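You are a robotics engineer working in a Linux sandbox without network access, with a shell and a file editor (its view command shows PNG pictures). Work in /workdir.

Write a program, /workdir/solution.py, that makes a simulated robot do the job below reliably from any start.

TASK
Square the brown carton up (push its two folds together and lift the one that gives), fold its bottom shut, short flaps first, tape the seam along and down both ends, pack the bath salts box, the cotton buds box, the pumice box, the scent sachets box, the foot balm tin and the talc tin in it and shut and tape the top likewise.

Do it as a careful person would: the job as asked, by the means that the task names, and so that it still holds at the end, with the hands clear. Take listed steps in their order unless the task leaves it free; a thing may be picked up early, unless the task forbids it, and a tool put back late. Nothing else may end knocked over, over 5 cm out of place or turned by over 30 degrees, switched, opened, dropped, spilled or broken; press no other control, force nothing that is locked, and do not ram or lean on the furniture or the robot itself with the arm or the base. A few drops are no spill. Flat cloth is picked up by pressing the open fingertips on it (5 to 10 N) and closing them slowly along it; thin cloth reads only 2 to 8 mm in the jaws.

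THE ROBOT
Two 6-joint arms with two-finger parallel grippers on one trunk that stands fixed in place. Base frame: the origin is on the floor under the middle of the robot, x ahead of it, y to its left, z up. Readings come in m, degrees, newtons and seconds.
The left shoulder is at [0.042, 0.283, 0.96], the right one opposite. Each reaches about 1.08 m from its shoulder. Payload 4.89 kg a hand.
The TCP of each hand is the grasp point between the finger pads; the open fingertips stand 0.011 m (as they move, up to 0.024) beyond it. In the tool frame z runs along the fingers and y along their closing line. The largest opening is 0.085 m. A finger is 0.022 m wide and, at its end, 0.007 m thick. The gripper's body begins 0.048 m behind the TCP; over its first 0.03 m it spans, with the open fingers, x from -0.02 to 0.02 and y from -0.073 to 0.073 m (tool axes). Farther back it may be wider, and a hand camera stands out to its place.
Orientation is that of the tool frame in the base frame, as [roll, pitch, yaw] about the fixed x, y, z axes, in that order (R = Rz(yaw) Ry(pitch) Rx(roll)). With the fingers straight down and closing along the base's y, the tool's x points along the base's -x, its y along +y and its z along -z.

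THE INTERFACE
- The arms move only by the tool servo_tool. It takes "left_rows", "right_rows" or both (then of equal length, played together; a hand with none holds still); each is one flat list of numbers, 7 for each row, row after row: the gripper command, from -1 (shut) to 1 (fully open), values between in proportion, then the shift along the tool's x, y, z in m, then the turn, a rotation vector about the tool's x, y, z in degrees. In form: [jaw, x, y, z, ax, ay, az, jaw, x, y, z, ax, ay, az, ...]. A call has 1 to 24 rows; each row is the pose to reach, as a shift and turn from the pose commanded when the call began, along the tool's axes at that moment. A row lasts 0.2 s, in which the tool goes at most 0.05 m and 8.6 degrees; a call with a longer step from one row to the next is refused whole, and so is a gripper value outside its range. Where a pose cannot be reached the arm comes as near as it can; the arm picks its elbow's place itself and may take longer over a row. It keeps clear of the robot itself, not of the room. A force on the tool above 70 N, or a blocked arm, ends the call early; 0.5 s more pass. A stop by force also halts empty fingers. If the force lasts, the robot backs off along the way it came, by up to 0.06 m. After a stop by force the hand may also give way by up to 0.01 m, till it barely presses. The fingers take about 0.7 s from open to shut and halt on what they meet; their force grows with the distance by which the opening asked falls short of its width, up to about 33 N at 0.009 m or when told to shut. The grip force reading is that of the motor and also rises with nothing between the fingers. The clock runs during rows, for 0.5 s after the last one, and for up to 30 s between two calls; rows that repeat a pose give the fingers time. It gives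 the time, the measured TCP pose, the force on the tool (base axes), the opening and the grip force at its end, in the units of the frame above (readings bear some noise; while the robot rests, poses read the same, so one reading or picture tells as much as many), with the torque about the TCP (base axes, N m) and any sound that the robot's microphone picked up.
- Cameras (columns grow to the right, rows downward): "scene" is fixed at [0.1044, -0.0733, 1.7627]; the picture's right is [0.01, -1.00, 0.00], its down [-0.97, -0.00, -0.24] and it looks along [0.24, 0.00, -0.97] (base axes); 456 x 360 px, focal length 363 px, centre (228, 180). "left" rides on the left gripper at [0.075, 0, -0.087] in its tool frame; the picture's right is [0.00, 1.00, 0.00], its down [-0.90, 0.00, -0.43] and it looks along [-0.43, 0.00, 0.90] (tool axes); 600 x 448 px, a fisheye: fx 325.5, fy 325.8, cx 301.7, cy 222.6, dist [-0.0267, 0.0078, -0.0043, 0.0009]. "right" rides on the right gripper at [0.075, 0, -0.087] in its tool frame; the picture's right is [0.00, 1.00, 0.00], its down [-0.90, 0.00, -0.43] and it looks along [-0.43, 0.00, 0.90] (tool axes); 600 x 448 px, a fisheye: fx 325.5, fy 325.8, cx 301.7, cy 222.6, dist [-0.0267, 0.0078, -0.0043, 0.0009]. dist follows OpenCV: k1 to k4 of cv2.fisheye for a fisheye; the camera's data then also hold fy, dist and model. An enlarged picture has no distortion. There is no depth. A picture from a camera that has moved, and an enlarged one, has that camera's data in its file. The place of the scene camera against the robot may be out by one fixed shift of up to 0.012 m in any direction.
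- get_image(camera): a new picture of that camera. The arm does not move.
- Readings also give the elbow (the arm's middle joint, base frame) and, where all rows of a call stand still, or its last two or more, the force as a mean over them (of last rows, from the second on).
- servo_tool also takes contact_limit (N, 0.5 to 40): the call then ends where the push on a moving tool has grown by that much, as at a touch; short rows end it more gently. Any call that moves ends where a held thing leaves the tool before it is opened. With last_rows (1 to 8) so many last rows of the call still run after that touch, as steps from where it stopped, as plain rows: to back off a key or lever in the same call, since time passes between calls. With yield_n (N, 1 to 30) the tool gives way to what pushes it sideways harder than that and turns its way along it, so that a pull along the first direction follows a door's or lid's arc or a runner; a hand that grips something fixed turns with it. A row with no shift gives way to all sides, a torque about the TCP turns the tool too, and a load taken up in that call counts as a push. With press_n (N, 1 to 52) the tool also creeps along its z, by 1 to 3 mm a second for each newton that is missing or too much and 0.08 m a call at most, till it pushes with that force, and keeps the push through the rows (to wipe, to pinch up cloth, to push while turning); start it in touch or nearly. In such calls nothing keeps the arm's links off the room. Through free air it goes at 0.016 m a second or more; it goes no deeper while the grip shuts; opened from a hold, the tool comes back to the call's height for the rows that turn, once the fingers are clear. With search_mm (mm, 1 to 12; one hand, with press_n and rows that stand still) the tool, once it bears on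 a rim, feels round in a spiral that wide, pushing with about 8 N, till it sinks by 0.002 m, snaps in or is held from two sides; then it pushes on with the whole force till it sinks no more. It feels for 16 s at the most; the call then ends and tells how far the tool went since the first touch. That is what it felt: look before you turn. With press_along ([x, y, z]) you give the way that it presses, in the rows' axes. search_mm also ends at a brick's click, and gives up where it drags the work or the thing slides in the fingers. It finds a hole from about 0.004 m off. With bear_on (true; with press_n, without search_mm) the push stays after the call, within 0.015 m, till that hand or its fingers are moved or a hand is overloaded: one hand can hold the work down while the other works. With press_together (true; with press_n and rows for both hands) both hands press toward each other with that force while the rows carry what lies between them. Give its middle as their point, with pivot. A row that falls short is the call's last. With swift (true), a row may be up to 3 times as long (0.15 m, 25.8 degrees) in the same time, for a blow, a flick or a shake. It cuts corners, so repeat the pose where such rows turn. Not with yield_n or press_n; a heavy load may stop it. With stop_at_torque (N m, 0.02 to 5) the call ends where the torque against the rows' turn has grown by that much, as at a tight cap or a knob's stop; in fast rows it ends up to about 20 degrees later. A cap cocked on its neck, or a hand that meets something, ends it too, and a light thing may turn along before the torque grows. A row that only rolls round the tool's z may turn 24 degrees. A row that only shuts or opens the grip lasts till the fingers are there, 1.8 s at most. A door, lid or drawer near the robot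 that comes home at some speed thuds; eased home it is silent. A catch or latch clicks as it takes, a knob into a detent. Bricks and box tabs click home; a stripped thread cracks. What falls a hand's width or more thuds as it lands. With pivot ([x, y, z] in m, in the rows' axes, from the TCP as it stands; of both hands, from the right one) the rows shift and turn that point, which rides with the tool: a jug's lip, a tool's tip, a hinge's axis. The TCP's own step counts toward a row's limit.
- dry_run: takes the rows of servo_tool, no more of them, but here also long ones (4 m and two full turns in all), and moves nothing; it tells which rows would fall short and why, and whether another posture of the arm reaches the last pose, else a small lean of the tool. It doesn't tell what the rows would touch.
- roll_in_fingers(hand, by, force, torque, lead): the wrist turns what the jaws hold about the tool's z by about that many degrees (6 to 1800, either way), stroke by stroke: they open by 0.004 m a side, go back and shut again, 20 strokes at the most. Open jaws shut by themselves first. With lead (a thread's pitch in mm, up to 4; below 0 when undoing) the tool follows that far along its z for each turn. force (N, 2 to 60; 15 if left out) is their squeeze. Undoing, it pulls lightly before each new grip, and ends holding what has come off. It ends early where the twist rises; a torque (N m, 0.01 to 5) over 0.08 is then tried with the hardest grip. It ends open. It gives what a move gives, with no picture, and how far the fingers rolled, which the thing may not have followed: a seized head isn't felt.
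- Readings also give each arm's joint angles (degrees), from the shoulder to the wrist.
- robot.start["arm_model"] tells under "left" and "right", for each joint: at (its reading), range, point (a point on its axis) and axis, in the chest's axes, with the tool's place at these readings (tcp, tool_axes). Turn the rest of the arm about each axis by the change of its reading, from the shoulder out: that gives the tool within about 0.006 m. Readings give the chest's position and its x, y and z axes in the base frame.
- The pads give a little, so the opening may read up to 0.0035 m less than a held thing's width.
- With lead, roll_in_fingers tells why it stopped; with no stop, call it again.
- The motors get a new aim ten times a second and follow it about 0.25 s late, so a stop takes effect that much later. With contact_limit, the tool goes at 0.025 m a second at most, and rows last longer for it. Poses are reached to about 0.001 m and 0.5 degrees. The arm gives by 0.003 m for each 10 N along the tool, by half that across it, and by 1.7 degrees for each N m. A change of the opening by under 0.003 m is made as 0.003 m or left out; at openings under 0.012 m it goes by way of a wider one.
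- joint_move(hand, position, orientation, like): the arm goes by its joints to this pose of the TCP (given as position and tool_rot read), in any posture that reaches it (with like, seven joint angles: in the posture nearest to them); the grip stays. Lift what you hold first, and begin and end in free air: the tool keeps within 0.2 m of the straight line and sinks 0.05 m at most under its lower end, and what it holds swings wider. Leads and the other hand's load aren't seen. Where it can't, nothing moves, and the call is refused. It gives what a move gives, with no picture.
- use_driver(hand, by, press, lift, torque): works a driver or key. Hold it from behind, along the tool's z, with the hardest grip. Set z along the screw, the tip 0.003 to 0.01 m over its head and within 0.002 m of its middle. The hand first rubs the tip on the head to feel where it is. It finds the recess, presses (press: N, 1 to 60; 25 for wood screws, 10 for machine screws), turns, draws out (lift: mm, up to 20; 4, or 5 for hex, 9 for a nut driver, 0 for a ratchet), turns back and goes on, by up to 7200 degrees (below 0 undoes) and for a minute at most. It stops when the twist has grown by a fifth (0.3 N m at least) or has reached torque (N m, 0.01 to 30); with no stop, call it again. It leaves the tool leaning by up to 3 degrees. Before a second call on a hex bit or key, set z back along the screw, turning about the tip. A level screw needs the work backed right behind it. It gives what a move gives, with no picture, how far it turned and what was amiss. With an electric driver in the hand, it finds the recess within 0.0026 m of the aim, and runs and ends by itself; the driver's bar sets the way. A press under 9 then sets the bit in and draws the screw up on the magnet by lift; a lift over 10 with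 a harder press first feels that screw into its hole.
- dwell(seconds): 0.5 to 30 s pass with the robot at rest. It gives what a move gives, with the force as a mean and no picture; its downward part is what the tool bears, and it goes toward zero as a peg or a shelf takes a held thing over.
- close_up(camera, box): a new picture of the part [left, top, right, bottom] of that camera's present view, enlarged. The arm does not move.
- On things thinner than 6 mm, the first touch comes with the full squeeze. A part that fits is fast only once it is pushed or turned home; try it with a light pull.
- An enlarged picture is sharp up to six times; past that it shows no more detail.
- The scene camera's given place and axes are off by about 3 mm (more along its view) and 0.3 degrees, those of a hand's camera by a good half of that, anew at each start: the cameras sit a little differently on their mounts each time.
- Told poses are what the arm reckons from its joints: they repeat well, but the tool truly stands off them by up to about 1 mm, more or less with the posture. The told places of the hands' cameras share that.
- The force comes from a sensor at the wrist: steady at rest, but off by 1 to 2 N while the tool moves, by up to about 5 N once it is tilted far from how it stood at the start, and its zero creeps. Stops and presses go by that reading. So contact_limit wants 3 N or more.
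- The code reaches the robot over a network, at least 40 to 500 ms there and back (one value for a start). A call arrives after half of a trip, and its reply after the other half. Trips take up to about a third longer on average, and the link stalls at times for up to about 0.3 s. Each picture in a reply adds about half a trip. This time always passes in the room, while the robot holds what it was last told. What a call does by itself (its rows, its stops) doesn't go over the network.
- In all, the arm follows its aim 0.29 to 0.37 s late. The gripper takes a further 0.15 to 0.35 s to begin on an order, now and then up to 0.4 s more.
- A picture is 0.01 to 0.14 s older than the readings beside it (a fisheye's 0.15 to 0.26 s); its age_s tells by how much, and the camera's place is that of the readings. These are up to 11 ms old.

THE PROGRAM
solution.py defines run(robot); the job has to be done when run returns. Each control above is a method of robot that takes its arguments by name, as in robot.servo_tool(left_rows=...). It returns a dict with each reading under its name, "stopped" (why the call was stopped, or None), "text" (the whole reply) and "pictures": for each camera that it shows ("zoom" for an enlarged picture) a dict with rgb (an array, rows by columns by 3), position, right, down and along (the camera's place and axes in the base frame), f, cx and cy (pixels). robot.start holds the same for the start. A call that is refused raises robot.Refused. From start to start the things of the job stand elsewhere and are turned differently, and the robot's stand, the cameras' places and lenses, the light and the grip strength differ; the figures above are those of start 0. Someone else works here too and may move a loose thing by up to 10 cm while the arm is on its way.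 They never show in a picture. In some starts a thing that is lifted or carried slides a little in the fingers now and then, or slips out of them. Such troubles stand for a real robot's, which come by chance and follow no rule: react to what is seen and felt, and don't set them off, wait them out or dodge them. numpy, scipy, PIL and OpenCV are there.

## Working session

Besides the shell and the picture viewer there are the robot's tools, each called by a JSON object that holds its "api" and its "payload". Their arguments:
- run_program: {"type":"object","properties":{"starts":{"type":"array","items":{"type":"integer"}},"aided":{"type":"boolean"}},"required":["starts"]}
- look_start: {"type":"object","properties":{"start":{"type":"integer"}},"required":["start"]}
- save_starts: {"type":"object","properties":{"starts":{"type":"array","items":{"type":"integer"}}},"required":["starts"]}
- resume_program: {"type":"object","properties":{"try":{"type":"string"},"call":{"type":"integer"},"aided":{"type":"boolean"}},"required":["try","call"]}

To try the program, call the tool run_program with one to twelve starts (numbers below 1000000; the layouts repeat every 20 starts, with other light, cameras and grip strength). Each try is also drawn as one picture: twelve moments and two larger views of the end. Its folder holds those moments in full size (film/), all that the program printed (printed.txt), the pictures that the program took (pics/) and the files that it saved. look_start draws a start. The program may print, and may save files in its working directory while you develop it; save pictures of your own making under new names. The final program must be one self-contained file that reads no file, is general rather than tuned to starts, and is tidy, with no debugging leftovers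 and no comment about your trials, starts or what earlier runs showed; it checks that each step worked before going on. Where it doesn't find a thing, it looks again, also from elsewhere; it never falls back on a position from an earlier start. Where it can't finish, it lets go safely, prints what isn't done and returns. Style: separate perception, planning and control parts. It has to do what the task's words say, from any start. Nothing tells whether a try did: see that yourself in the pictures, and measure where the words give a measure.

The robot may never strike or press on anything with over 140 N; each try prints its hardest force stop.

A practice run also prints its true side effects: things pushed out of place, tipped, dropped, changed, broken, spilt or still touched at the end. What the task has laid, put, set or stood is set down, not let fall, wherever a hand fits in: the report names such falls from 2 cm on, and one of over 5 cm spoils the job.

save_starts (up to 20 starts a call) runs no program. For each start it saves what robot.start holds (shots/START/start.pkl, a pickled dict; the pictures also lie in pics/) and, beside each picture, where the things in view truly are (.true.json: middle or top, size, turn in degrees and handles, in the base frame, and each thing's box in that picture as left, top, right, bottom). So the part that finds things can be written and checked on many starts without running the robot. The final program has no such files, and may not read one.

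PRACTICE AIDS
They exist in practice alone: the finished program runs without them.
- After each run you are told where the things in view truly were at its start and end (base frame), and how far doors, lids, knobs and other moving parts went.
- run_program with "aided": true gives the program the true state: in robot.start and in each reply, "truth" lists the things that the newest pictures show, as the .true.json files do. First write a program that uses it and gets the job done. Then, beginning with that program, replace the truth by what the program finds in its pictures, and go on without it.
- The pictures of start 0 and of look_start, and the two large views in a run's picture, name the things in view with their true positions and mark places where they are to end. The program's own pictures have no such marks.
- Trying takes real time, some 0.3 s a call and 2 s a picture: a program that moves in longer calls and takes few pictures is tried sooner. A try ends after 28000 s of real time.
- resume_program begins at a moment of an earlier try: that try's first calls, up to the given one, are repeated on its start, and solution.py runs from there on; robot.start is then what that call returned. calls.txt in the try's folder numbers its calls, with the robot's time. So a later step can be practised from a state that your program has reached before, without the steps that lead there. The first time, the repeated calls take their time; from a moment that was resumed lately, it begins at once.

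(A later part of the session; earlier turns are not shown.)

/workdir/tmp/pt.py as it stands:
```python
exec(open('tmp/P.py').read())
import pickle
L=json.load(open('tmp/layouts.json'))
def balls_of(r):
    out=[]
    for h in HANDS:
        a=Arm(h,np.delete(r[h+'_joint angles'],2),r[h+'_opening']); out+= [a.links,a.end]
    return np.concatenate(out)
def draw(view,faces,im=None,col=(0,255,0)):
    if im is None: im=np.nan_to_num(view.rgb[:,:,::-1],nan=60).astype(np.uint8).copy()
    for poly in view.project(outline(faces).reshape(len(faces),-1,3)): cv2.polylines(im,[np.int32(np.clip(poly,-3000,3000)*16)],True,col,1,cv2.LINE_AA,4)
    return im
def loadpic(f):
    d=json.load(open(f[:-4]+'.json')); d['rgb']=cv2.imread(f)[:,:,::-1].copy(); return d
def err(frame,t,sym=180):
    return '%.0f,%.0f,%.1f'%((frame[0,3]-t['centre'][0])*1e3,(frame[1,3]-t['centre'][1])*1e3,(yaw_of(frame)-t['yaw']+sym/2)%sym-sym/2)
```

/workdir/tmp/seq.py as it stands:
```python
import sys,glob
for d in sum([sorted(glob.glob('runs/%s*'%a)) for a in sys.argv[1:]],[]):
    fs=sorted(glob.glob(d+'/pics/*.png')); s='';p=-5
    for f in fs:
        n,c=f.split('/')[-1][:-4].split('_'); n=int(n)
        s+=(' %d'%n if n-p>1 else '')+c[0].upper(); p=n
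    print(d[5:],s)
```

{"api": "run_program", "payload": {"starts": [168,169,170,171,172,173,174,175,176,177,178,179]}}

```text
start 168: the program ran to its end; ended at 1769 s after 663 calls; force stops 0; side effects: none; picture: runs/098_start168/film.png
truly, at the start (base frame, m): brown carton middle [0.445, 0.26, 0.75], turned -90.0 degrees; bath salts box middle [0.56, -0.175, 0.766], turned -90.0 degrees; brown carton inside top [0.4, 0.26, 0.826], turned -90.0 degrees; cotton buds box middle [0.586, -0.091, 0.764], turned -16.0 degrees; pumice box middle [0.441, -0.165, 0.762], turned -19.0 degrees; scent sachets box middle [0.443, -0.041, 0.763], turned 87.0 degrees; foot balm tin middle [0.336, -0.14, 0.763], turned -166.0 degrees; talc tin middle [0.319, -0.063, 0.767], turned 115.0 degrees; red tape gun middle [0.457, 0.522, 0.777], turned -2.0 degrees; brown carton left top flap middle [0.53, 0.295, 0.756], turned to 0.0 degrees (shut 90.0, open 0.0); brown carton left wall middle [0.445, 0.295, 0.756], turned to 2.0 degrees (shut 90.0, open 0.0); brown carton front top flap middle [0.534, 0.26, 0.75], turned to 0.0 degrees (shut 90.0, open 0.0); brown carton left bottom flap middle [0.36, 0.295, 0.756], turned to 0.0 degrees (shut 90.0, open 0.0); carton leaflet middle [0.745, 0.04, 0.873], turned -92.0 degrees; brown carton front bottom flap middle [0.356, 0.26, 0.75], turned to 0.0 degrees (shut 90.0, open 0.0); packing board middle [0.455, 0.195, 0.744], turned -90.0 degrees
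truly, at the end (base frame, m): brown carton middle [0.522, 0.081, 0.8], turned -121.0 degrees
truly, parts that move: brown carton left top flap turns from 90 (shut) to 0 (open) degrees: 0 at the start, 0 to 108.3 on the way, 89.9 at the end; brown carton left wall turns from 90 (shut) to 0 (open) degrees: 2 at the start, 2 to 127 on the way, 88 at the end; brown carton front top flap turns from 90 (shut) to 0 (open) degrees: 0 at the start, -0.5 to 90.3 on the way, 90.3 at the end; brown carton left bottom flap turns from 90 (shut) to 0 (open) degrees: 0 at the start, 0 to 135.9 on the way, 89.7 at the end; brown carton front bottom flap turns from 90 (shut) to 0 (open) degrees: 0 at the start, 0 to 90.3 on the way, 90 at the end; brown carton right top flap turns from 90 (shut) to 0 (open) degrees: -0 at the start, -0 to 107.1 on the way, 89.9 at the end; brown carton right wall turns from 90 (shut) to 0 (open) degrees: 2 at the start, 2 to 127 on the way, 88 at the end; brown carton right bottom flap turns from 90 (shut) to 0 (open) degrees: -0 at the start, -0 to 143.5 on the way, 89.7 at the end

start 169: the program ran to its end; ended at 1459 s after 545 calls; force stops 0; side effects: none; picture: runs/098_start169/film.png
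truly, at the start (base frame, m): bath salts box middle [0.593, -0.14, 0.766], turned -94.0 degrees; brown carton inside top [0.4, 0.31, 0.826], turned -90.0 degrees; cotton buds box middle [0.553, 0.015, 0.764], turned 14.0 degrees; pumice box middle [0.503, -0.125, 0.762], turned 130.0 degrees; scent sachets box middle [0.457, 0.002, 0.763], turned -81.0 degrees; foot balm tin middle [0.368, -0.151, 0.763], turned 144.0 degrees; talc tin middle [0.296, -0.069, 0.767], turned -173.0 degrees; brown carton left wall middle [0.445, 0.345, 0.756], turned to 2.0 degrees (shut 90.0, open 0.0); brown carton left top flap middle [0.53, 0.345, 0.756], turned to 0.0 degrees (shut 90.0, open 0.0); red tape gun middle [0.457, 0.572, 0.777], turned -2.0 degrees; brown carton left bottom flap middle [0.36, 0.345, 0.756], turned to 0.0 degrees (shut 90.0, open 0.0); brown carton front top flap middle [0.534, 0.31, 0.75], turned to 0.0 degrees (shut 90.0, open 0.0); brown carton front bottom flap middle [0.356, 0.31, 0.75], turned to 0.0 degrees (shut 90.0, open 0.0); packing board middle [0.455, 0.245, 0.744], turned -90.0 degrees; carton leaflet middle [0.763, 0.105, 0.873], turned -97.0 degrees; brown carton right top flap middle [0.53, 0.125, 0.752], turned to -0.0 degrees (shut 90.0, open 0.0)
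truly, at the end (base frame, m): brown carton middle [0.523, 0.088, 0.8], turned -120.0 degrees
truly, parts that move: brown carton left wall turns from 90 (shut) to 0 (open) degrees: 2 at the start, 2 to 127.1 on the way, 89.2 at the end; brown carton left top flap turns from 90 (shut) to 0 (open) degrees: 0 at the start, 0 to 108.6 on the way, 89.9 at the end; brown carton left bottom flap turns from 90 (shut) to 0 (open) degrees: 0 at the start, 0 to 142.3 on the way, 89.7 at the end; brown carton front top flap turns from 90 (shut) to 0 (open) degrees: 0 at the start, -1.1 to 90.3 on the way, 90.2 at the end; brown carton front bottom flap turns from 90 (shut) to 0 (open) degrees: 0 at the start, -0.4 to 90.3 on the way, 90 at the end; brown carton right top flap turns from 90 (shut) to 0 (open) degrees: -0 at the start, -0 to 108.5 on the way, 89.9 at the end; brown carton right bottom flap turns from 90 (shut) to 0 (open) degrees: -0 at the start, -0 to 138.4 on the way, 89.7 at the end; brown carton back bottom flap turns from 90 (shut) to 0 (open) degrees: 0 at the start, 0 to 90.3 on the way, 90 at the end

start 170: the program ran to its end; ended at 1110 s after 469 calls; force stops 0; side effects: none; picture: runs/098_start170/film.png
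truly, at the start (base frame, m): bath salts box middle [0.473, -0.216, 0.766], turned -43.0 degrees; brown carton inside top [0.674, 0.177, 0.826], turned -135.0 degrees; cotton buds box middle [0.556, -0.163, 0.764], turned -135.0 degrees; pumice box middle [0.406, -0.171, 0.762], turned -135.0 degrees; scent sachets box middle [0.489, -0.104, 0.763], turned -135.0 degrees; foot balm tin middle [0.348, -0.113, 0.763], turned -65.0 degrees; talc tin middle [0.367, -0.025, 0.767], turned -127.0 degrees; carton leaflet middle [0.794, -0.25, 0.873], turned -132.0 degrees; brown carton right top flap middle [0.633, -0.045, 0.752], turned to -0.0 degrees (shut 90.0, open 0.0); brown carton front bottom flap middle [0.643, 0.209, 0.75], turned to 0.0 degrees (shut 90.0, open 0.0); brown carton left bottom flap middle [0.67, 0.231, 0.756], turned to 0.0 degrees (shut 90.0, open 0.0); brown carton back top flap middle [0.661, -0.023, 0.759], turned to 0.0 degrees (shut 90.0, open 0.0); brown carton right wall middle [0.573, 0.015, 0.752], turned to 2.0 degrees (shut 90.0, open 0.0); brown carton back bottom flap middle [0.536, 0.103, 0.759], turned to 0.0 degrees (shut 90.0, open 0.0); brown carton back wall middle [0.598, 0.04, 0.759], turned to 178.0 degrees (shut 90.0, open 0.0); brown carton right bottom flap middle [0.514, 0.076, 0.752], turned to -0.0 degrees (shut 90.0, open 0.0)
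truly, at the end (base frame, m): brown carton middle [0.726, 0.044, 0.8], turned -129.0 degrees
truly, parts that move: brown carton right top flap turns from 90 (shut) to 0 (open) degrees: -0 at the start, -0 to 108.4 on the way, 90 at the end; brown carton front bottom flap turns from 90 (shut) to 0 (open) degrees: 0 at the start, 0 to 90.3 on the way, 90 at the end; brown carton left bottom flap turns from 90 (shut) to 0 (open) degrees: 0 at the start, 0 to 140.2 on the way, 89.7 at the end; brown carton back top flap turns from 90 (shut) to 0 (open) degrees: 0 at the start, -0.6 to 90.3 on the way, 90.2 at the end; brown carton right wall turns from 90 (shut) to 0 (open) degrees: 2 at the start, 2 to 89.6 on the way, 87.6 at the end; brown carton back bottom flap turns from 90 (shut) to 0 (open) degrees: 0 at the start, 0 to 90.3 on the way, 90 at the end; brown carton back wall turns from 90 (shut) to 0 (open) degrees: 178 at the start, 52.9 to 178 on the way, 92.4 at the end; brown carton right bottom flap turns from 90 (shut) to 0 (open) degrees: -0 at the start, -0 to 140.4 on the way, 89.7 at the end

start 171: the program ran to its end; ended at 1271 s after 438 calls; force stops 0; side effects: none; picture: runs/098_start171/film.png
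truly, at the start (base frame, m): bath salts box middle [0.611, -0.182, 0.766], turned -90.0 degrees; brown carton inside top [0.448, 0.252, 0.826], turned -90.0 degrees; cotton buds box middle [0.642, -0.088, 0.764], turned -172.0 degrees; pumice box middle [0.544, -0.204, 0.762], turned 79.0 degrees; scent sachets box middle [0.51, -0.075, 0.763], turned -90.0 degrees; foot balm tin middle [0.439, -0.196, 0.763], turned -57.0 degrees; talc tin middle [0.415, -0.046, 0.767], turned 51.0 degrees; brown carton left top flap middle [0.578, 0.288, 0.756], turned to 0.0 degrees (shut 90.0, open 0.0); brown carton left wall middle [0.493, 0.287, 0.756], turned to 2.0 degrees (shut 90.0, open 0.0); red tape gun middle [0.503, 0.514, 0.777], turned -2.0 degrees; brown carton front top flap middle [0.582, 0.253, 0.75], turned to 0.0 degrees (shut 90.0, open 0.0); brown carton left bottom flap middle [0.408, 0.287, 0.756], turned to 0.0 degrees (shut 90.0, open 0.0); packing board middle [0.503, 0.187, 0.744], turned -90.0 degrees; brown carton front bottom flap middle [0.404, 0.252, 0.75], turned to 0.0 degrees (shut 90.0, open 0.0); brown carton back top flap middle [0.583, 0.103, 0.759], turned to 0.0 degrees (shut 90.0, open 0.0); brown carton right top flap middle [0.579, 0.068, 0.752], turned to -0.0 degrees (shut 90.0, open 0.0)
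truly, at the end (base frame, m): brown carton middle [0.575, 0.206, 0.8], turned -112.0 degrees
truly, parts that move: brown carton left top flap turns from 90 (shut) to 0 (open) degrees: 0 at the start, 0 to 109.1 on the way, 89.9 at the end; brown carton left wall turns from 90 (shut) to 0 (open) degrees: 2 at the start, 2 to 127.4 on the way, 87.5 at the end; brown carton front top flap turns from 90 (shut) to 0 (open) degrees: 0 at the start, -0.5 to 90.3 on the way, 90.2 at the end; brown carton left bottom flap turns from 90 (shut) to 0 (open) degrees: 0 at the start, 0 to 140.4 on the way, 89.7 at the end; brown carton front bottom flap turns from 90 (shut) to 0 (open) degrees: 0 at the start, -0.2 to 90.3 on the way, 90 at the end; brown carton back top flap turns from 90 (shut) to 0 (open) degrees: 0 at the start, -1.4 to 90.3 on the way, 90.2 at the end; brown carton right top flap turns from 90 (shut) to 0 (open) degrees: -0 at the start, -0 to 108.2 on the way, 89.9 at the end; brown carton back wall turns from 90 (shut) to 0 (open) degrees: 178 at the start, 52.6 to 178 on the way, 92.5 at the end

start 172: the program ran to its end; ended at 1313 s after 465 calls; force stops 0; side effects: none; picture: runs/098_start172/film.png
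truly, at the start (base frame, m): brown carton middle [0.395, 0.26, 0.75], turned -90.0 degrees; bath salts box middle [0.492, -0.158, 0.766], turned 6.0 degrees; brown carton inside top [0.35, 0.26, 0.826], turned -90.0 degrees; cotton buds box middle [0.542, -0.045, 0.764], turned 117.0 degrees; pumice box middle [0.41, -0.175, 0.762], turned -90.0 degrees; scent sachets box middle [0.431, -0.065, 0.763], turned -176.0 degrees; foot balm tin middle [0.26, -0.204, 0.763], turned -101.0 degrees; talc tin middle [0.266, -0.063, 0.767], turned 35.0 degrees; red tape gun middle [0.407, 0.522, 0.777], turned -2.0 degrees; brown carton left top flap middle [0.48, 0.295, 0.756], turned to 0.0 degrees (shut 90.0, open 0.0); brown carton front top flap middle [0.484, 0.26, 0.75], turned to 0.0 degrees (shut 90.0, open 0.0); brown carton left wall middle [0.395, 0.295, 0.756], turned to 2.0 degrees (shut 90.0, open 0.0); carton leaflet middle [0.736, 0.058, 0.873], turned -88.0 degrees; brown carton right top flap middle [0.48, 0.075, 0.752], turned to -0.0 degrees (shut 90.0, open 0.0); brown carton left bottom flap middle [0.31, 0.295, 0.756], turned to 0.0 degrees (shut 90.0, open 0.0); brown carton back top flap middle [0.484, 0.11, 0.759], turned to 0.0 degrees (shut 90.0, open 0.0)
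truly, at the end (base frame, m): brown carton middle [0.504, 0.079, 0.8], turned -119.0 degrees
truly, parts that move: brown carton left top flap turns from 90 (shut) to 0 (open) degrees: 0 at the start, 0 to 108.7 on the way, 89.9 at the end; brown carton front top flap turns from 90 (shut) to 0 (open) degrees: 0 at the start, -0.1 to 90.3 on the way, 90.2 at the end; brown carton left wall turns from 90 (shut) to 0 (open) degrees: 2 at the start, 2 to 126.9 on the way, 90.4 at the end; brown carton right top flap turns from 90 (shut) to 0 (open) degrees: -0 at the start, -0 to 107.8 on the way, 89.9 at the end; brown carton left bottom flap turns from 90 (shut) to 0 (open) degrees: 0 at the start, 0 to 137.9 on the way, 89.7 at the end; brown carton back top flap turns from 90 (shut) to 0 (open) degrees: 0 at the start, -0.7 to 90.3 on the way, 90.2 at the end; brown carton right wall turns from 90 (shut) to 0 (open) degrees: 2 at the start, 2 to 126.9 on the way, 90.4 at the end; brown carton front bottom flap turns from 90 (shut) to 0 (open) degrees: 0 at the start, 0 to 90.3 on the way, 90 at the end

start 173: the program ran to its end; ended at 1155 s after 473 calls; force stops 0; side effects: none; picture: runs/098_start173/film.png
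truly, at the start (base frame, m): brown carton middle [0.38, 0.204, 0.75], turned -90.0 degrees; bath salts box middle [0.477, -0.196, 0.766], turned 2.0 degrees; brown carton inside top [0.335, 0.203, 0.826], turned -90.0 degrees; cotton buds box middle [0.446, -0.107, 0.764], turned -89.0 degrees; pumice box middle [0.374, -0.2, 0.762], turned -170.0 degrees; scent sachets box middle [0.316, -0.116, 0.763], turned -53.0 degrees; foot balm tin middle [0.352, -0.272, 0.763], turned 174.0 degrees; talc tin middle [0.233, -0.154, 0.767], turned -117.0 degrees; brown carton left top flap middle [0.464, 0.239, 0.756], turned to 0.0 degrees (shut 90.0, open 0.0); red tape gun middle [0.39, 0.465, 0.777], turned -2.0 degrees; brown carton front top flap middle [0.468, 0.204, 0.75], turned to 0.0 degrees (shut 90.0, open 0.0); brown carton left wall middle [0.379, 0.239, 0.756], turned to 2.0 degrees (shut 90.0, open 0.0); packing board middle [0.39, 0.139, 0.744], turned -90.0 degrees; carton leaflet middle [0.727, 0.012, 0.873], turned -85.0 degrees; brown carton left bottom flap middle [0.294, 0.238, 0.756], turned to 0.0 degrees (shut 90.0, open 0.0); brown carton back top flap middle [0.469, 0.054, 0.759], turned to 0.0 degrees (shut 90.0, open 0.0)
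truly, at the end (base frame, m): brown carton middle [0.485, 0.102, 0.8], turned -120.0 degrees
truly, parts that move: brown carton left top flap turns from 90 (shut) to 0 (open) degrees: 0 at the start, 0 to 108 on the way, 89.9 at the end; brown carton front top flap turns from 90 (shut) to 0 (open) degrees: 0 at the start, 0 to 90.3 on the way, 90.2 at the end; brown carton left wall turns from 90 (shut) to 0 (open) degrees: 2 at the start, 2 to 127 on the way, 89.8 at the end; brown carton left bottom flap turns from 90 (shut) to 0 (open) degrees: 0 at the start, 0 to 138.3 on the way, 89.7 at the end; brown carton back top flap turns from 90 (shut) to 0 (open) degrees: 0 at the start, 0 to 90.3 on the way, 90.2 at the end; brown carton right top flap turns from 90 (shut) to 0 (open) degrees: -0 at the start, -0 to 108.7 on the way, 89.9 at the end; brown carton front bottom flap turns from 90 (shut) to 0 (open) degrees: 0 at the start, 0 to 90.3 on the way, 90 at the end; brown carton right wall turns from 90 (shut) to 0 (open) degrees: 2 at the start, 2 to 127 on the way, 89.8 at the end

start 174: the program ran to its end; ended at 1294 s after 450 calls; force stops 0; side effects: none; picture: runs/098_start174/film.png
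truly, at the start (base frame, m): bath salts box middle [0.484, -0.237, 0.766], turned -135.0 degrees; brown carton inside top [0.679, 0.183, 0.826], turned -135.0 degrees; cotton buds box middle [0.586, -0.158, 0.764], turned 136.0 degrees; pumice box middle [0.38, -0.137, 0.762], turned -161.0 degrees; scent sachets box middle [0.498, -0.125, 0.763], turned -33.0 degrees; foot balm tin middle [0.299, -0.06, 0.763], turned -42.0 degrees; talc tin middle [0.41, 0.014, 0.767], turned 100.0 degrees; brown carton left bottom flap middle [0.675, 0.237, 0.756], turned to 0.0 degrees (shut 90.0, open 0.0); carton leaflet middle [0.775, -0.267, 0.873], turned -137.0 degrees; brown carton front bottom flap middle [0.648, 0.215, 0.75], turned to 0.0 degrees (shut 90.0, open 0.0); brown carton back top flap middle [0.667, -0.017, 0.759], turned to 0.0 degrees (shut 90.0, open 0.0); brown carton right wall middle [0.58, 0.021, 0.752], turned to 2.0 degrees (shut 90.0, open 0.0); brown carton left wall middle [0.736, 0.177, 0.756], turned to 2.0 degrees (shut 90.0, open 0.0); brown carton back wall middle [0.605, 0.046, 0.759], turned to 178.0 degrees (shut 90.0, open 0.0); brown carton right bottom flap middle [0.52, 0.081, 0.752], turned to -0.0 degrees (shut 90.0, open 0.0); red tape gun middle [0.904, 0.329, 0.777], turned -47.0 degrees
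truly, at the end (base frame, m): brown carton middle [0.734, 0.047, 0.8], turned -128.0 degrees
truly, parts that move: brown carton left bottom flap turns from 90 (shut) to 0 (open) degrees: 0 at the start, 0 to 138.6 on the way, 89.7 at the end; brown carton front bottom flap turns from 90 (shut) to 0 (open) degrees: 0 at the start, 0 to 90.3 on the way, 90 at the end; brown carton back top flap turns from 90 (shut) to 0 (open) degrees: 0 at the start, 0 to 90.3 on the way, 90.2 at the end; brown carton right wall turns from 90 (shut) to 0 (open) degrees: 2 at the start, 2 to 89.6 on the way, 88.3 at the end; brown carton left wall turns from 90 (shut) to 0 (open) degrees: 2 at the start, 2 to 127.3 on the way, 88.3 at the end; brown carton back wall turns from 90 (shut) to 0 (open) degrees: 178 at the start, 52.7 to 178 on the way, 91.7 at the end; brown carton right bottom flap turns from 90 (shut) to 0 (open) degrees: -0 at the start, -0 to 139.7 on the way, 89.7 at the end; brown carton left top flap turns from 90 (shut) to 0 (open) degrees: 0 at the start, 0 to 107.1 on the way, 89.9 at the end

start 175: the program ran to its end; ended at 1150 s after 482 calls; force stops 0; side effects: none; picture: runs/098_start175/film.png
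truly, at the start (base frame, m): bath salts box middle [0.316, -0.203, 0.766], turned 95.0 degrees; brown carton inside top [0.4, 0.11, 0.826], turned -90.0 degrees; cotton buds box middle [0.594, -0.311, 0.764], turned 116.0 degrees; pumice box middle [0.434, -0.359, 0.762], turned -158.0 degrees; scent sachets box middle [0.46, -0.217, 0.763], turned -90.0 degrees; foot balm tin middle [0.3, -0.351, 0.763], turned 150.0 degrees; talc tin middle [0.393, -0.258, 0.767], turned 65.0 degrees; brown carton left top flap middle [0.53, 0.145, 0.756], turned to 0.0 degrees (shut 90.0, open 0.0); brown carton front top flap middle [0.534, 0.11, 0.75], turned to 0.0 degrees (shut 90.0, open 0.0); brown carton left wall middle [0.445, 0.145, 0.756], turned to 2.0 degrees (shut 90.0, open 0.0); packing board middle [0.455, 0.045, 0.744], turned -90.0 degrees; brown carton back top flap middle [0.534, -0.04, 0.759], turned to 0.0 degrees (shut 90.0, open 0.0); carton leaflet middle [0.76, -0.065, 0.873], turned -94.0 degrees; brown carton left bottom flap middle [0.36, 0.145, 0.756], turned to 0.0 degrees (shut 90.0, open 0.0); red tape gun middle [0.456, 0.372, 0.777], turned -2.0 degrees; brown carton back wall middle [0.445, -0.04, 0.759], turned to 178.0 degrees (shut 90.0, open 0.0)
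truly, at the end (base frame, m): brown carton middle [0.489, 0.1, 0.8], turned -113.0 degrees
truly, parts that move: brown carton left top flap turns from 90 (shut) to 0 (open) degrees: 0 at the start, 0 to 108.3 on the way, 89.9 at the end; brown carton front top flap turns from 90 (shut) to 0 (open) degrees: 0 at the start, 0 to 90.3 on the way, 90.2 at the end; brown carton left wall turns from 90 (shut) to 0 (open) degrees: 2 at the start, 2 to 127.2 on the way, 89.2 at the end; brown carton back top flap turns from 90 (shut) to 0 (open) degrees: 0 at the start, 0 to 90.3 on the way, 90.2 at the end; brown carton left bottom flap turns from 90 (shut) to 0 (open) degrees: 0 at the start, 0 to 138.6 on the way, 89.7 at the end; brown carton back wall turns from 90 (shut) to 0 (open) degrees: 178 at the start, 52.8 to 178 on the way, 90.8 at the end; brown carton right top flap turns from 90 (shut) to 0 (open) degrees: -0 at the start, -0 to 109 on the way, 89.9 at the end; brown carton right wall turns from 90 (shut) to 0 (open) degrees: 2 at the start, 2 to 127.2 on the way, 89.2 at the end

start 176: the program ran to its end; ended at 1157 s after 434 calls; force stops 0; side effects: none; picture: runs/098_start176/film.png
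truly, at the start (base frame, m): bath salts box middle [0.66, -0.175, 0.766], turned -90.0 degrees; brown carton inside top [0.5, 0.26, 0.826], turned -90.0 degrees; cotton buds box middle [0.685, -0.077, 0.764], turned -73.0 degrees; pumice box middle [0.56, -0.175, 0.762], turned -90.0 degrees; scent sachets box middle [0.588, -0.065, 0.763], turned -7.0 degrees; foot balm tin middle [0.459, -0.216, 0.763], turned -90.0 degrees; talc tin middle [0.506, -0.083, 0.767], turned -66.0 degrees; brown carton left wall middle [0.545, 0.295, 0.756], turned to 2.0 degrees (shut 90.0, open 0.0); brown carton left top flap middle [0.63, 0.295, 0.756], turned to 0.0 degrees (shut 90.0, open 0.0); brown carton left bottom flap middle [0.46, 0.295, 0.756], turned to 0.0 degrees (shut 90.0, open 0.0); packing board middle [0.555, 0.195, 0.744], turned -90.0 degrees; brown carton front top flap middle [0.634, 0.26, 0.75], turned to 0.0 degrees (shut 90.0, open 0.0); brown carton front bottom flap middle [0.456, 0.26, 0.75], turned to 0.0 degrees (shut 90.0, open 0.0); brown carton back wall middle [0.545, 0.11, 0.759], turned to 178.0 degrees (shut 90.0, open 0.0); brown carton back top flap middle [0.634, 0.11, 0.759], turned to 0.0 degrees (shut 90.0, open 0.0); brown carton back bottom flap middle [0.456, 0.11, 0.759], turned to 0.0 degrees (shut 90.0, open 0.0)
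truly, at the end (base frame, m): brown carton middle [0.57, 0.212, 0.8], turned -112.0 degrees
truly, parts that move: brown carton left wall turns from 90 (shut) to 0 (open) degrees: 2 at the start, 2 to 126.8 on the way, 88.1 at the end; brown carton left top flap turns from 90 (shut) to 0 (open) degrees: 0 at the start, 0 to 108.5 on the way, 89.9 at the end; brown carton left bottom flap turns from 90 (shut) to 0 (open) degrees: 0 at the start, 0 to 138.9 on the way, 89.7 at the end; brown carton front top flap turns from 90 (shut) to 0 (open) degrees: 0 at the start, -2.8 to 90.3 on the way, 90.3 at the end; brown carton front bottom flap turns from 90 (shut) to 0 (open) degrees: 0 at the start, 0 to 90.3 on the way, 90 at the end; brown carton back wall turns from 90 (shut) to 0 (open) degrees: 178 at the start, 53.2 to 178 on the way, 91.9 at the end; brown carton back top flap turns from 90 (shut) to 0 (open) degrees: 0 at the start, 0 to 90.3 on the way, 90.2 at the end; brown carton back bottom flap turns from 90 (shut) to 0 (open) degrees: 0 at the start, 0 to 90.3 on the way, 90 at the end

start 177: the program ran to its end; ended at 1078 s after 438 calls; force stops 0; side effects: none; picture: runs/098_start177/film.png
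truly, at the start (base frame, m): brown carton middle [0.432, 0.152, 0.75], turned -90.0 degrees; bath salts box middle [0.566, -0.267, 0.766], turned 124.0 degrees; brown carton inside top [0.387, 0.152, 0.826], turned -90.0 degrees; cotton buds box middle [0.545, -0.172, 0.764], turned -90.0 degrees; pumice box middle [0.385, -0.298, 0.762], turned -94.0 degrees; scent sachets box middle [0.442, -0.152, 0.763], turned -113.0 degrees; foot balm tin middle [0.368, -0.16, 0.763], turned 90.0 degrees; talc tin middle [0.292, -0.188, 0.767], turned 49.0 degrees; brown carton left top flap middle [0.517, 0.187, 0.756], turned to 0.0 degrees (shut 90.0, open 0.0); red tape gun middle [0.445, 0.414, 0.777], turned -2.0 degrees; brown carton front top flap middle [0.521, 0.152, 0.75], turned to 0.0 degrees (shut 90.0, open 0.0); brown carton left wall middle [0.432, 0.187, 0.756], turned to 2.0 degrees (shut 90.0, open 0.0); brown carton left bottom flap middle [0.347, 0.187, 0.756], turned to 0.0 degrees (shut 90.0, open 0.0); carton leaflet middle [0.775, -0.09, 0.873], turned -88.0 degrees; packing board middle [0.442, 0.087, 0.744], turned -90.0 degrees; brown carton right top flap middle [0.516, -0.033, 0.752], turned to -0.0 degrees (shut 90.0, open 0.0)
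truly, at the end (base frame, m): brown carton middle [0.51, 0.103, 0.8], turned -113.0 degrees
truly, parts that move: brown carton left top flap turns from 90 (shut) to 0 (open) degrees: 0 at the start, 0 to 108.3 on the way, 89.9 at the end; brown carton front top flap turns from 90 (shut) to 0 (open) degrees: 0 at the start, 0 to 90.3 on the way, 90.2 at the end; brown carton left wall turns from 90 (shut) to 0 (open) degrees: 2 at the start, 2 to 126.6 on the way, 87.8 at the end; brown carton left bottom flap turns from 90 (shut) to 0 (open) degrees: 0 at the start, 0 to 142.3 on the way, 89.7 at the end; brown carton right top flap turns from 90 (shut) to 0 (open) degrees: -0 at the start, -0 to 109 on the way, 89.9 at the end; brown carton right wall turns from 90 (shut) to 0 (open) degrees: 2 at the start, 2 to 126.6 on the way, 87.8 at the end; brown carton right bottom flap turns from 90 (shut) to 0 (open) degrees: -0 at the start, -0 to 139.1 on the way, 89.7 at the end; brown carton back bottom flap turns from 90 (shut) to 0 (open) degrees: 0 at the start, 0 to 90.3 on the way, 90 at the end

start 178: the program ran to its end; ended at 1278 s after 449 calls; force stops 0; side effects: none; picture: runs/098_start178/film.png
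truly, at the start (base frame, m): bath salts box middle [0.568, -0.317, 0.766], turned 114.0 degrees; brown carton inside top [0.39, 0.106, 0.826], turned -90.0 degrees; cotton buds box middle [0.571, -0.223, 0.764], turned 168.0 degrees; pumice box middle [0.418, -0.344, 0.762], turned 86.0 degrees; scent sachets box middle [0.447, -0.222, 0.763], turned -90.0 degrees; foot balm tin middle [0.378, -0.263, 0.763], turned -21.0 degrees; talc tin middle [0.284, -0.227, 0.767], turned 139.0 degrees; brown carton left top flap middle [0.519, 0.14, 0.756], turned to 0.0 degrees (shut 90.0, open 0.0); brown carton front top flap middle [0.523, 0.105, 0.75], turned to 0.0 degrees (shut 90.0, open 0.0); brown carton left wall middle [0.434, 0.141, 0.756], turned to 2.0 degrees (shut 90.0, open 0.0); red tape gun middle [0.447, 0.367, 0.777], turned -2.0 degrees; packing board middle [0.444, 0.04, 0.744], turned -90.0 degrees; brown carton left bottom flap middle [0.349, 0.141, 0.756], turned to 0.0 degrees (shut 90.0, open 0.0); brown carton front bottom flap middle [0.345, 0.106, 0.75], turned to 0.0 degrees (shut 90.0, open 0.0); brown carton back top flap middle [0.522, -0.045, 0.759], turned to 0.0 degrees (shut 90.0, open 0.0); brown carton back wall middle [0.433, -0.044, 0.759], turned to 178.0 degrees (shut 90.0, open 0.0)
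truly, at the end (base frame, m): brown carton middle [0.515, 0.095, 0.8], turned -111.0 degrees
truly, parts that move: brown carton left top flap turns from 90 (shut) to 0 (open) degrees: 0 at the start, 0 to 109.3 on the way, 89.9 at the end; brown carton front top flap turns from 90 (shut) to 0 (open) degrees: 0 at the start, 0 to 90.3 on the way, 90.2 at the end; brown carton left wall turns from 90 (shut) to 0 (open) degrees: 2 at the start, 2 to 127 on the way, 90 at the end; brown carton left bottom flap turns from 90 (shut) to 0 (open) degrees: 0 at the start, 0 to 140.3 on the way, 89.7 at the end; brown carton front bottom flap turns from 90 (shut) to 0 (open) degrees: 0 at the start, -0.1 to 90.3 on the way, 90 at the end; brown carton back top flap turns from 90 (shut) to 0 (open) degrees: 0 at the start, -2 to 90.3 on the way, 90.2 at the end; brown carton back wall turns from 90 (shut) to 0 (open) degrees: 178 at the start, 53 to 178 on the way, 90 at the end; brown carton right top flap turns from 90 (shut) to 0 (open) degrees: -0 at the start, -0 to 108 on the way, 89.9 at the end

start 179: the program ran to its end; ended at 2223 s after 955 calls; force stops 0; side effects: none; picture: runs/098_start179/film.png
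truly, at the start (base frame, m): brown carton middle [0.395, 0.16, 0.75], turned -90.0 degrees; bath salts box middle [0.51, -0.275, 0.766], turned -90.0 degrees; brown carton inside top [0.35, 0.16, 0.826], turned -90.0 degrees; cotton buds box middle [0.51, -0.163, 0.764], turned -90.0 degrees; pumice box middle [0.41, -0.275, 0.762], turned -90.0 degrees; scent sachets box middle [0.41, -0.167, 0.763], turned -90.0 degrees; foot balm tin middle [0.248, -0.246, 0.763], turned -33.0 degrees; talc tin middle [0.316, -0.146, 0.767], turned 169.0 degrees; brown carton left top flap middle [0.48, 0.195, 0.756], turned to 0.0 degrees (shut 90.0, open 0.0); carton leaflet middle [0.708, -0.06, 0.873], turned -87.0 degrees; brown carton front top flap middle [0.484, 0.16, 0.75], turned to 0.0 degrees (shut 90.0, open 0.0); red tape gun middle [0.407, 0.422, 0.777], turned -2.0 degrees; brown carton left wall middle [0.395, 0.195, 0.756], turned to 2.0 degrees (shut 90.0, open 0.0)
truly, at the end (base frame, m): brown carton middle [0.502, 0.096, 0.8], turned -120.0 degrees
truly, parts that move: brown carton left top flap turns from 90 (shut) to 0 (open) degrees: 0 at the start, 0 to 109.5 on the way, 89.9 at the end; brown carton front top flap turns from 90 (shut) to 0 (open) degrees: 0 at the start, 0 to 90.3 on the way, 90.2 at the end; brown carton left wall turns from 90 (shut) to 0 (open) degrees: 2 at the start, 2 to 127 on the way, 89.8 at the end; brown carton left bottom flap turns from 90 (shut) to 0 (open) degrees: 0 at the start, 0 to 141.3 on the way, 89.7 at the end; brown carton right top flap turns from 90 (shut) to 0 (open) degrees: -0 at the start, -0 to 107.8 on the way, 89.9 at the end; brown carton right wall turns from 90 (shut) to 0 (open) degrees: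 2 at the start, 2 to 127 on the way, 89.8 at the end; brown carton back bottom flap turns from 90 (shut) to 0 (open) degrees: 0 at the start, 0 to 90.3 on the way, 90 at the end; brown carton back wall turns from 90 (shut) to 0 (open) degrees: 178 at the start, 53 to 178 on the way, 90.2 at the end
```

```bash
cd /workdir && cmp solution.py tmp/solution_v21_final.py && cmp solution.py runs/098_start179/solution.py && echo same; python3 tmp/ends2.py 098; python3 tmp/seq.py 098; wc -c runs/098_*/printed.txt
```

```text
same
098_start168  0LRS 4S 6L 8R 11LR 15R 18R 21R 24R 27LR 41LR 46S 57LR 64SLR 78LR 86SLR 94LR 99SLR 115LR 119L 122L 124L 129L 132L 140LSLR 191L 199LR 203L 205L 207LR 210LR 213L 216L 220SLR 230LR 233L 238L 241L 250L 252L 254LR 257LR 261LR 265LR 268LR 271LR 274L 276L 281SLR 290LR 293L 297L 301L 309LSLR 362L 373LR 376LR 379L 382L 386SLR 398LR 403SLR 415LR 419R 427SLR 438R 446LR 450R 452R 454LR 458LR 461R 463R 466SLR 477LR 481R 487SLR 499L 505SLR 516R 523SLR 535L 542SLR 553L 559SLR 573SLR 580LR 586SLR 601LR 605L 607L 614SLR 624LR 628L 632L 635L 642LSLR 694L 705LR 709LR 713L 715L
098_start169  0LRS 4S 6LR 10LR 15LR 30LR 35S 46LR 53SLR 65LR 72SLR 80L 82R 84SLR 100LR 104L 107L 112SLR 124LR 127L 132L 135LL 156LR 159LR 162LR 165L 168L 170L 174L 178L 186LSLR 236L 249LR 252LR 255L 257L 262SLR 274LR 279SLR 289LR 292R 299SLR 310R 318SLR 329R 336SLR 348R 355SLR 367L 375SLR 387L 393SLR 407SLR 414LR 420SLR 435LR 440L 442L 446SLR 457LR 461L 465L 468L 476LSLR 527L 534LR 537LR 540LR 543L 545L 547L 549L 559L 561L 563L 565L 567L 571L 574L 583L 585L 587LR 590LR 593L 595L
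098_start170  0LRS 4S 6L 8R 11LR 16LR 20LR 33LR 38S 49LR 56SLR 74LR 78LR 81LR 85R 87R 95SLR 111LR 117SLR 125LR 131SLR 147LR 152L 154L 156L 161L 164L 172LSLR 226L 238LR 242LR 245L 247L 252SLR 263LR 268SLR 280LR 285L 291SLR 303L 310SLR 321L 330SLR 341L 349SLR 360L 367SLR 379L 385SLR 398SLR 405LR 411SLR 426LR 431L 433L 435L 439L 442L 450LSLR 495L 507LR 510LR 513L 515L
098_start171  0LRS 4S 6L 8R 11LR 16R 20R 23R 25R 28LR 41LR 46S 56LR 62SLR 76LR 82SLR 90LR 94SLR 110LR 113R 117R 119L 121L 124R 126R 128L 133L 136L 145LSLR 188L 202LR 205LR 208L 210L 215SLR 227LR 233SLR 244LR 250R 257SLR 268R 276SLR 288L 295SLR 306R 314SLR 326L 333SLR 345L 352SLR 366SLR 373LR 377SLR 390LR 394L 398L 400L 404L 407L 414LSLR 462L 474LR 477LR 480L 482L
098_start172  0LRS 4S 6L 8R 12LR 16R 19R 22LR 36LR 43S 54LR 61SLR 73LR 78SLR 86LR 91SLR 107LR 111L 114L 119SLR 130LR 133L 138L 141L 150LSLR 203L 216LR 220LR 223L 225L 230SLR 242LR 248SLR 260LR 263R 270SLR 282R 289SLR 300R 308SLR 320L 327SLR 338R 344SLR 356L 363SLR 377SLR 384LR 388SLR 401LR 405L 409L 413SLR 424LR 427L 431L 434L 443LSLR 493L 505LR 508LR 511L 513L
098_start173  0LRS 3S 5LR 9LR 13L 15L 19R 21R 24LR 36LR 43S 54LR 61SLR 72LR 78SLR 86LR 90SLR 106LR 109R 111R 114L 116L 121SLR 132LR 135L 139L 143L 151LSLR 200L 212LR 215LR 218L 221L 227SLR 237LR 243SLR 253LR 256R 263SLR 277R 283SLR 294R 302SLR 314R 322SLR 334L 338R 340R 342R 344R 347L 353SLR 364L 370SLR 383SLR 390LR 394SLR 407LR 411L 415L 419SLR 430LR 434L 438L 441L 448LSLR 498L 509LR 513LR 516L 518L
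098_start174  0LRS 5S 8LR 12LR 16LR 23S 34LR 41SLR 57LR 63SLR 72LR 78SLR 97LR 101L 104L 106L 111L 114L 122LSLR 170L 183LR 186LR 189L 191L 196SLR 208LR 212LR 217SLR 227LR 232L 238SLR 249L 257SLR 269L 277SLR 288L 295SLR 307L 317LR 320R 323R 325LR 331LR 334R 336R 339L 346SLR 358L 365SLR 377SLR 384LR 389SLR 404LR 409L 411L 413L 417L 420L 427LSLR 476L 488LR 491LR 494L 496L
098_start175  0LRS 4S 6LR 10LR 14L 16L 19R 21R 24R 28R 30R 33R 35R 38R 40R 44R 47LR 59LR 64S 73LR 82SLR 93LR 99SLR 107LR 112SLR 127LR 131R 133R 135L 139L 145SLR 155LR 160L 164L 167L 174LSLR 222L 236LR 239LR 242L 245L 251SLR 262LR 271SLR 283LR 289R 296SLR 307R 315SLR 328R 337SLR 349R 355SLR 367L 373SLR 387L 394SLR 407SLR 414LR 418SLR 431LR 435L 437L 440L 444L 447L 453LSLR 506L 518LR 521LR 524L 526L
098_start176  0LRS 4S 6LR 11LR 16R 18R 22LR 36LR 43S 54LR 59SLR 71LR 76SLR 84LR 90SLR 107LR 110L 113L 115L 119L 123L 130LSLR 181L 194LR 197LR 200L 202L 209SLR 220LR 223R 226R 229SLR 240LR 245R 252SLR 265R 271SLR 282R 290SLR 302L 309SLR 320L 328SLR 341L 348SLR 362SLR 369LR 373SLR 386LR 391L 393L 395L 399L 402L 408LSLR 458L 470LR 473LR 476L 478L
098_start177  0LRS 3S 5LR 9LR 13R 16R 19LR 33LR 40S 51LR 54R 57R 63SLR 76LR 83SLR 91LR 96SLR 111LR 115L 118L 121L 125L 128L 137LSLR 186L 199LR 202LR 206L 209L 214SLR 224LR 229SLR 239LR 245R 252SLR 264R 271SLR 283L 291SLR 302R 309SLR 321L 328SLR 341L 348SLR 361SLR 368LR 372SLR 385LR 389L 393L 395L 399L 402L 408LSLR 461L 473LR 476LR 480L 482L
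098_start178  0LRS 4S 6LR 12LR 16LR 30L 32R 36S 47LR 55SLR 66LR 72SLR 81LR 85SLR 101LR 104L 108L 113SLR 125LR 129L 134L 137L 146LSLR 194L 206LR 209LR 212L 214L 220SLR 232LR 241SLR 253LR 259R 267SLR 278R 286SLR 297R 305SLR 317R 324SLR 336L 343SLR 356L 363SLR 377SLR 384LR 388SLR 401LR 405L 408L 410L 414L 417L 423LSLR 475L 486LR 489LR 492L 494L
098_start179  0LRS 4S 6LR 10LR 14L 16L 19LR 31LR 38S 49LR 56SLR 68LR 76SLR 84LR 89SLR 1001LR 1004LR 1007L 1009LLR 108L 112L 114L 119L 122L 128LR 132LR 136LR 140L 142L 144L 146L 152SLR 163LR 177L 182L 184L 187L 191L 195L 198L 207L 209L 211L 215L 219L 227L 229L 232L 236L 239L 247L 250L 253L 257L 260L 267LR 270L 273L 275LR 278LR 282L 285L 290SLR 300LR 303L 307L 310L 319L 321L 323L 327L 330L 339L 341L 343L 347L 351L 359L 361L 363L 367L 371L 377LR 380L 382L 384LR 387LR 391L 394L 396L 400L 403L 411L 415L 418L 422L 425L 433L 436L 440L 444L 447L 455L 458L 461L 466L 469L 477L 480L 483L 487L 490L 499L 502L 505L 509L 512L 521LR 525LR 529LR 532L 534L 536L 540L 543L 552L 555L 558L 562L 565L 573L 576L 578L 580L 586SLR 596LR 599L 603L 606L 613LSLR 658L 669LR 672LR 676L 678L 683SLR 693LR 697SLR 708LR 712R 720SLR 732R 738SLR 749R 756SLR 768R 774SLR 786R 794LR 797R 799R 801LR 805LR 808R 810R 817SLR 831LR 834LR 837LR 841R 847SLR 858R 865SLR 879SLR 886LR 892SLR 907LR 911L 913L 917SLR 927LR 931L 935L 938L 943LSLR 990L
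0 runs/098_start168/printed.txt
0 runs/098_start169/printed.txt
0 runs/098_start170/printed.txt
0 runs/098_start171/printed.txt
0 runs/098_start172/printed.txt
0 runs/098_start173/printed.txt
0 runs/098_start174/printed.txt
0 runs/098_start175/printed.txt
0 runs/098_start176/printed.txt
0 runs/098_start177/printed.txt
0 runs/098_start178/printed.txt
0 runs/098_start179/printed.txt
0 total
```

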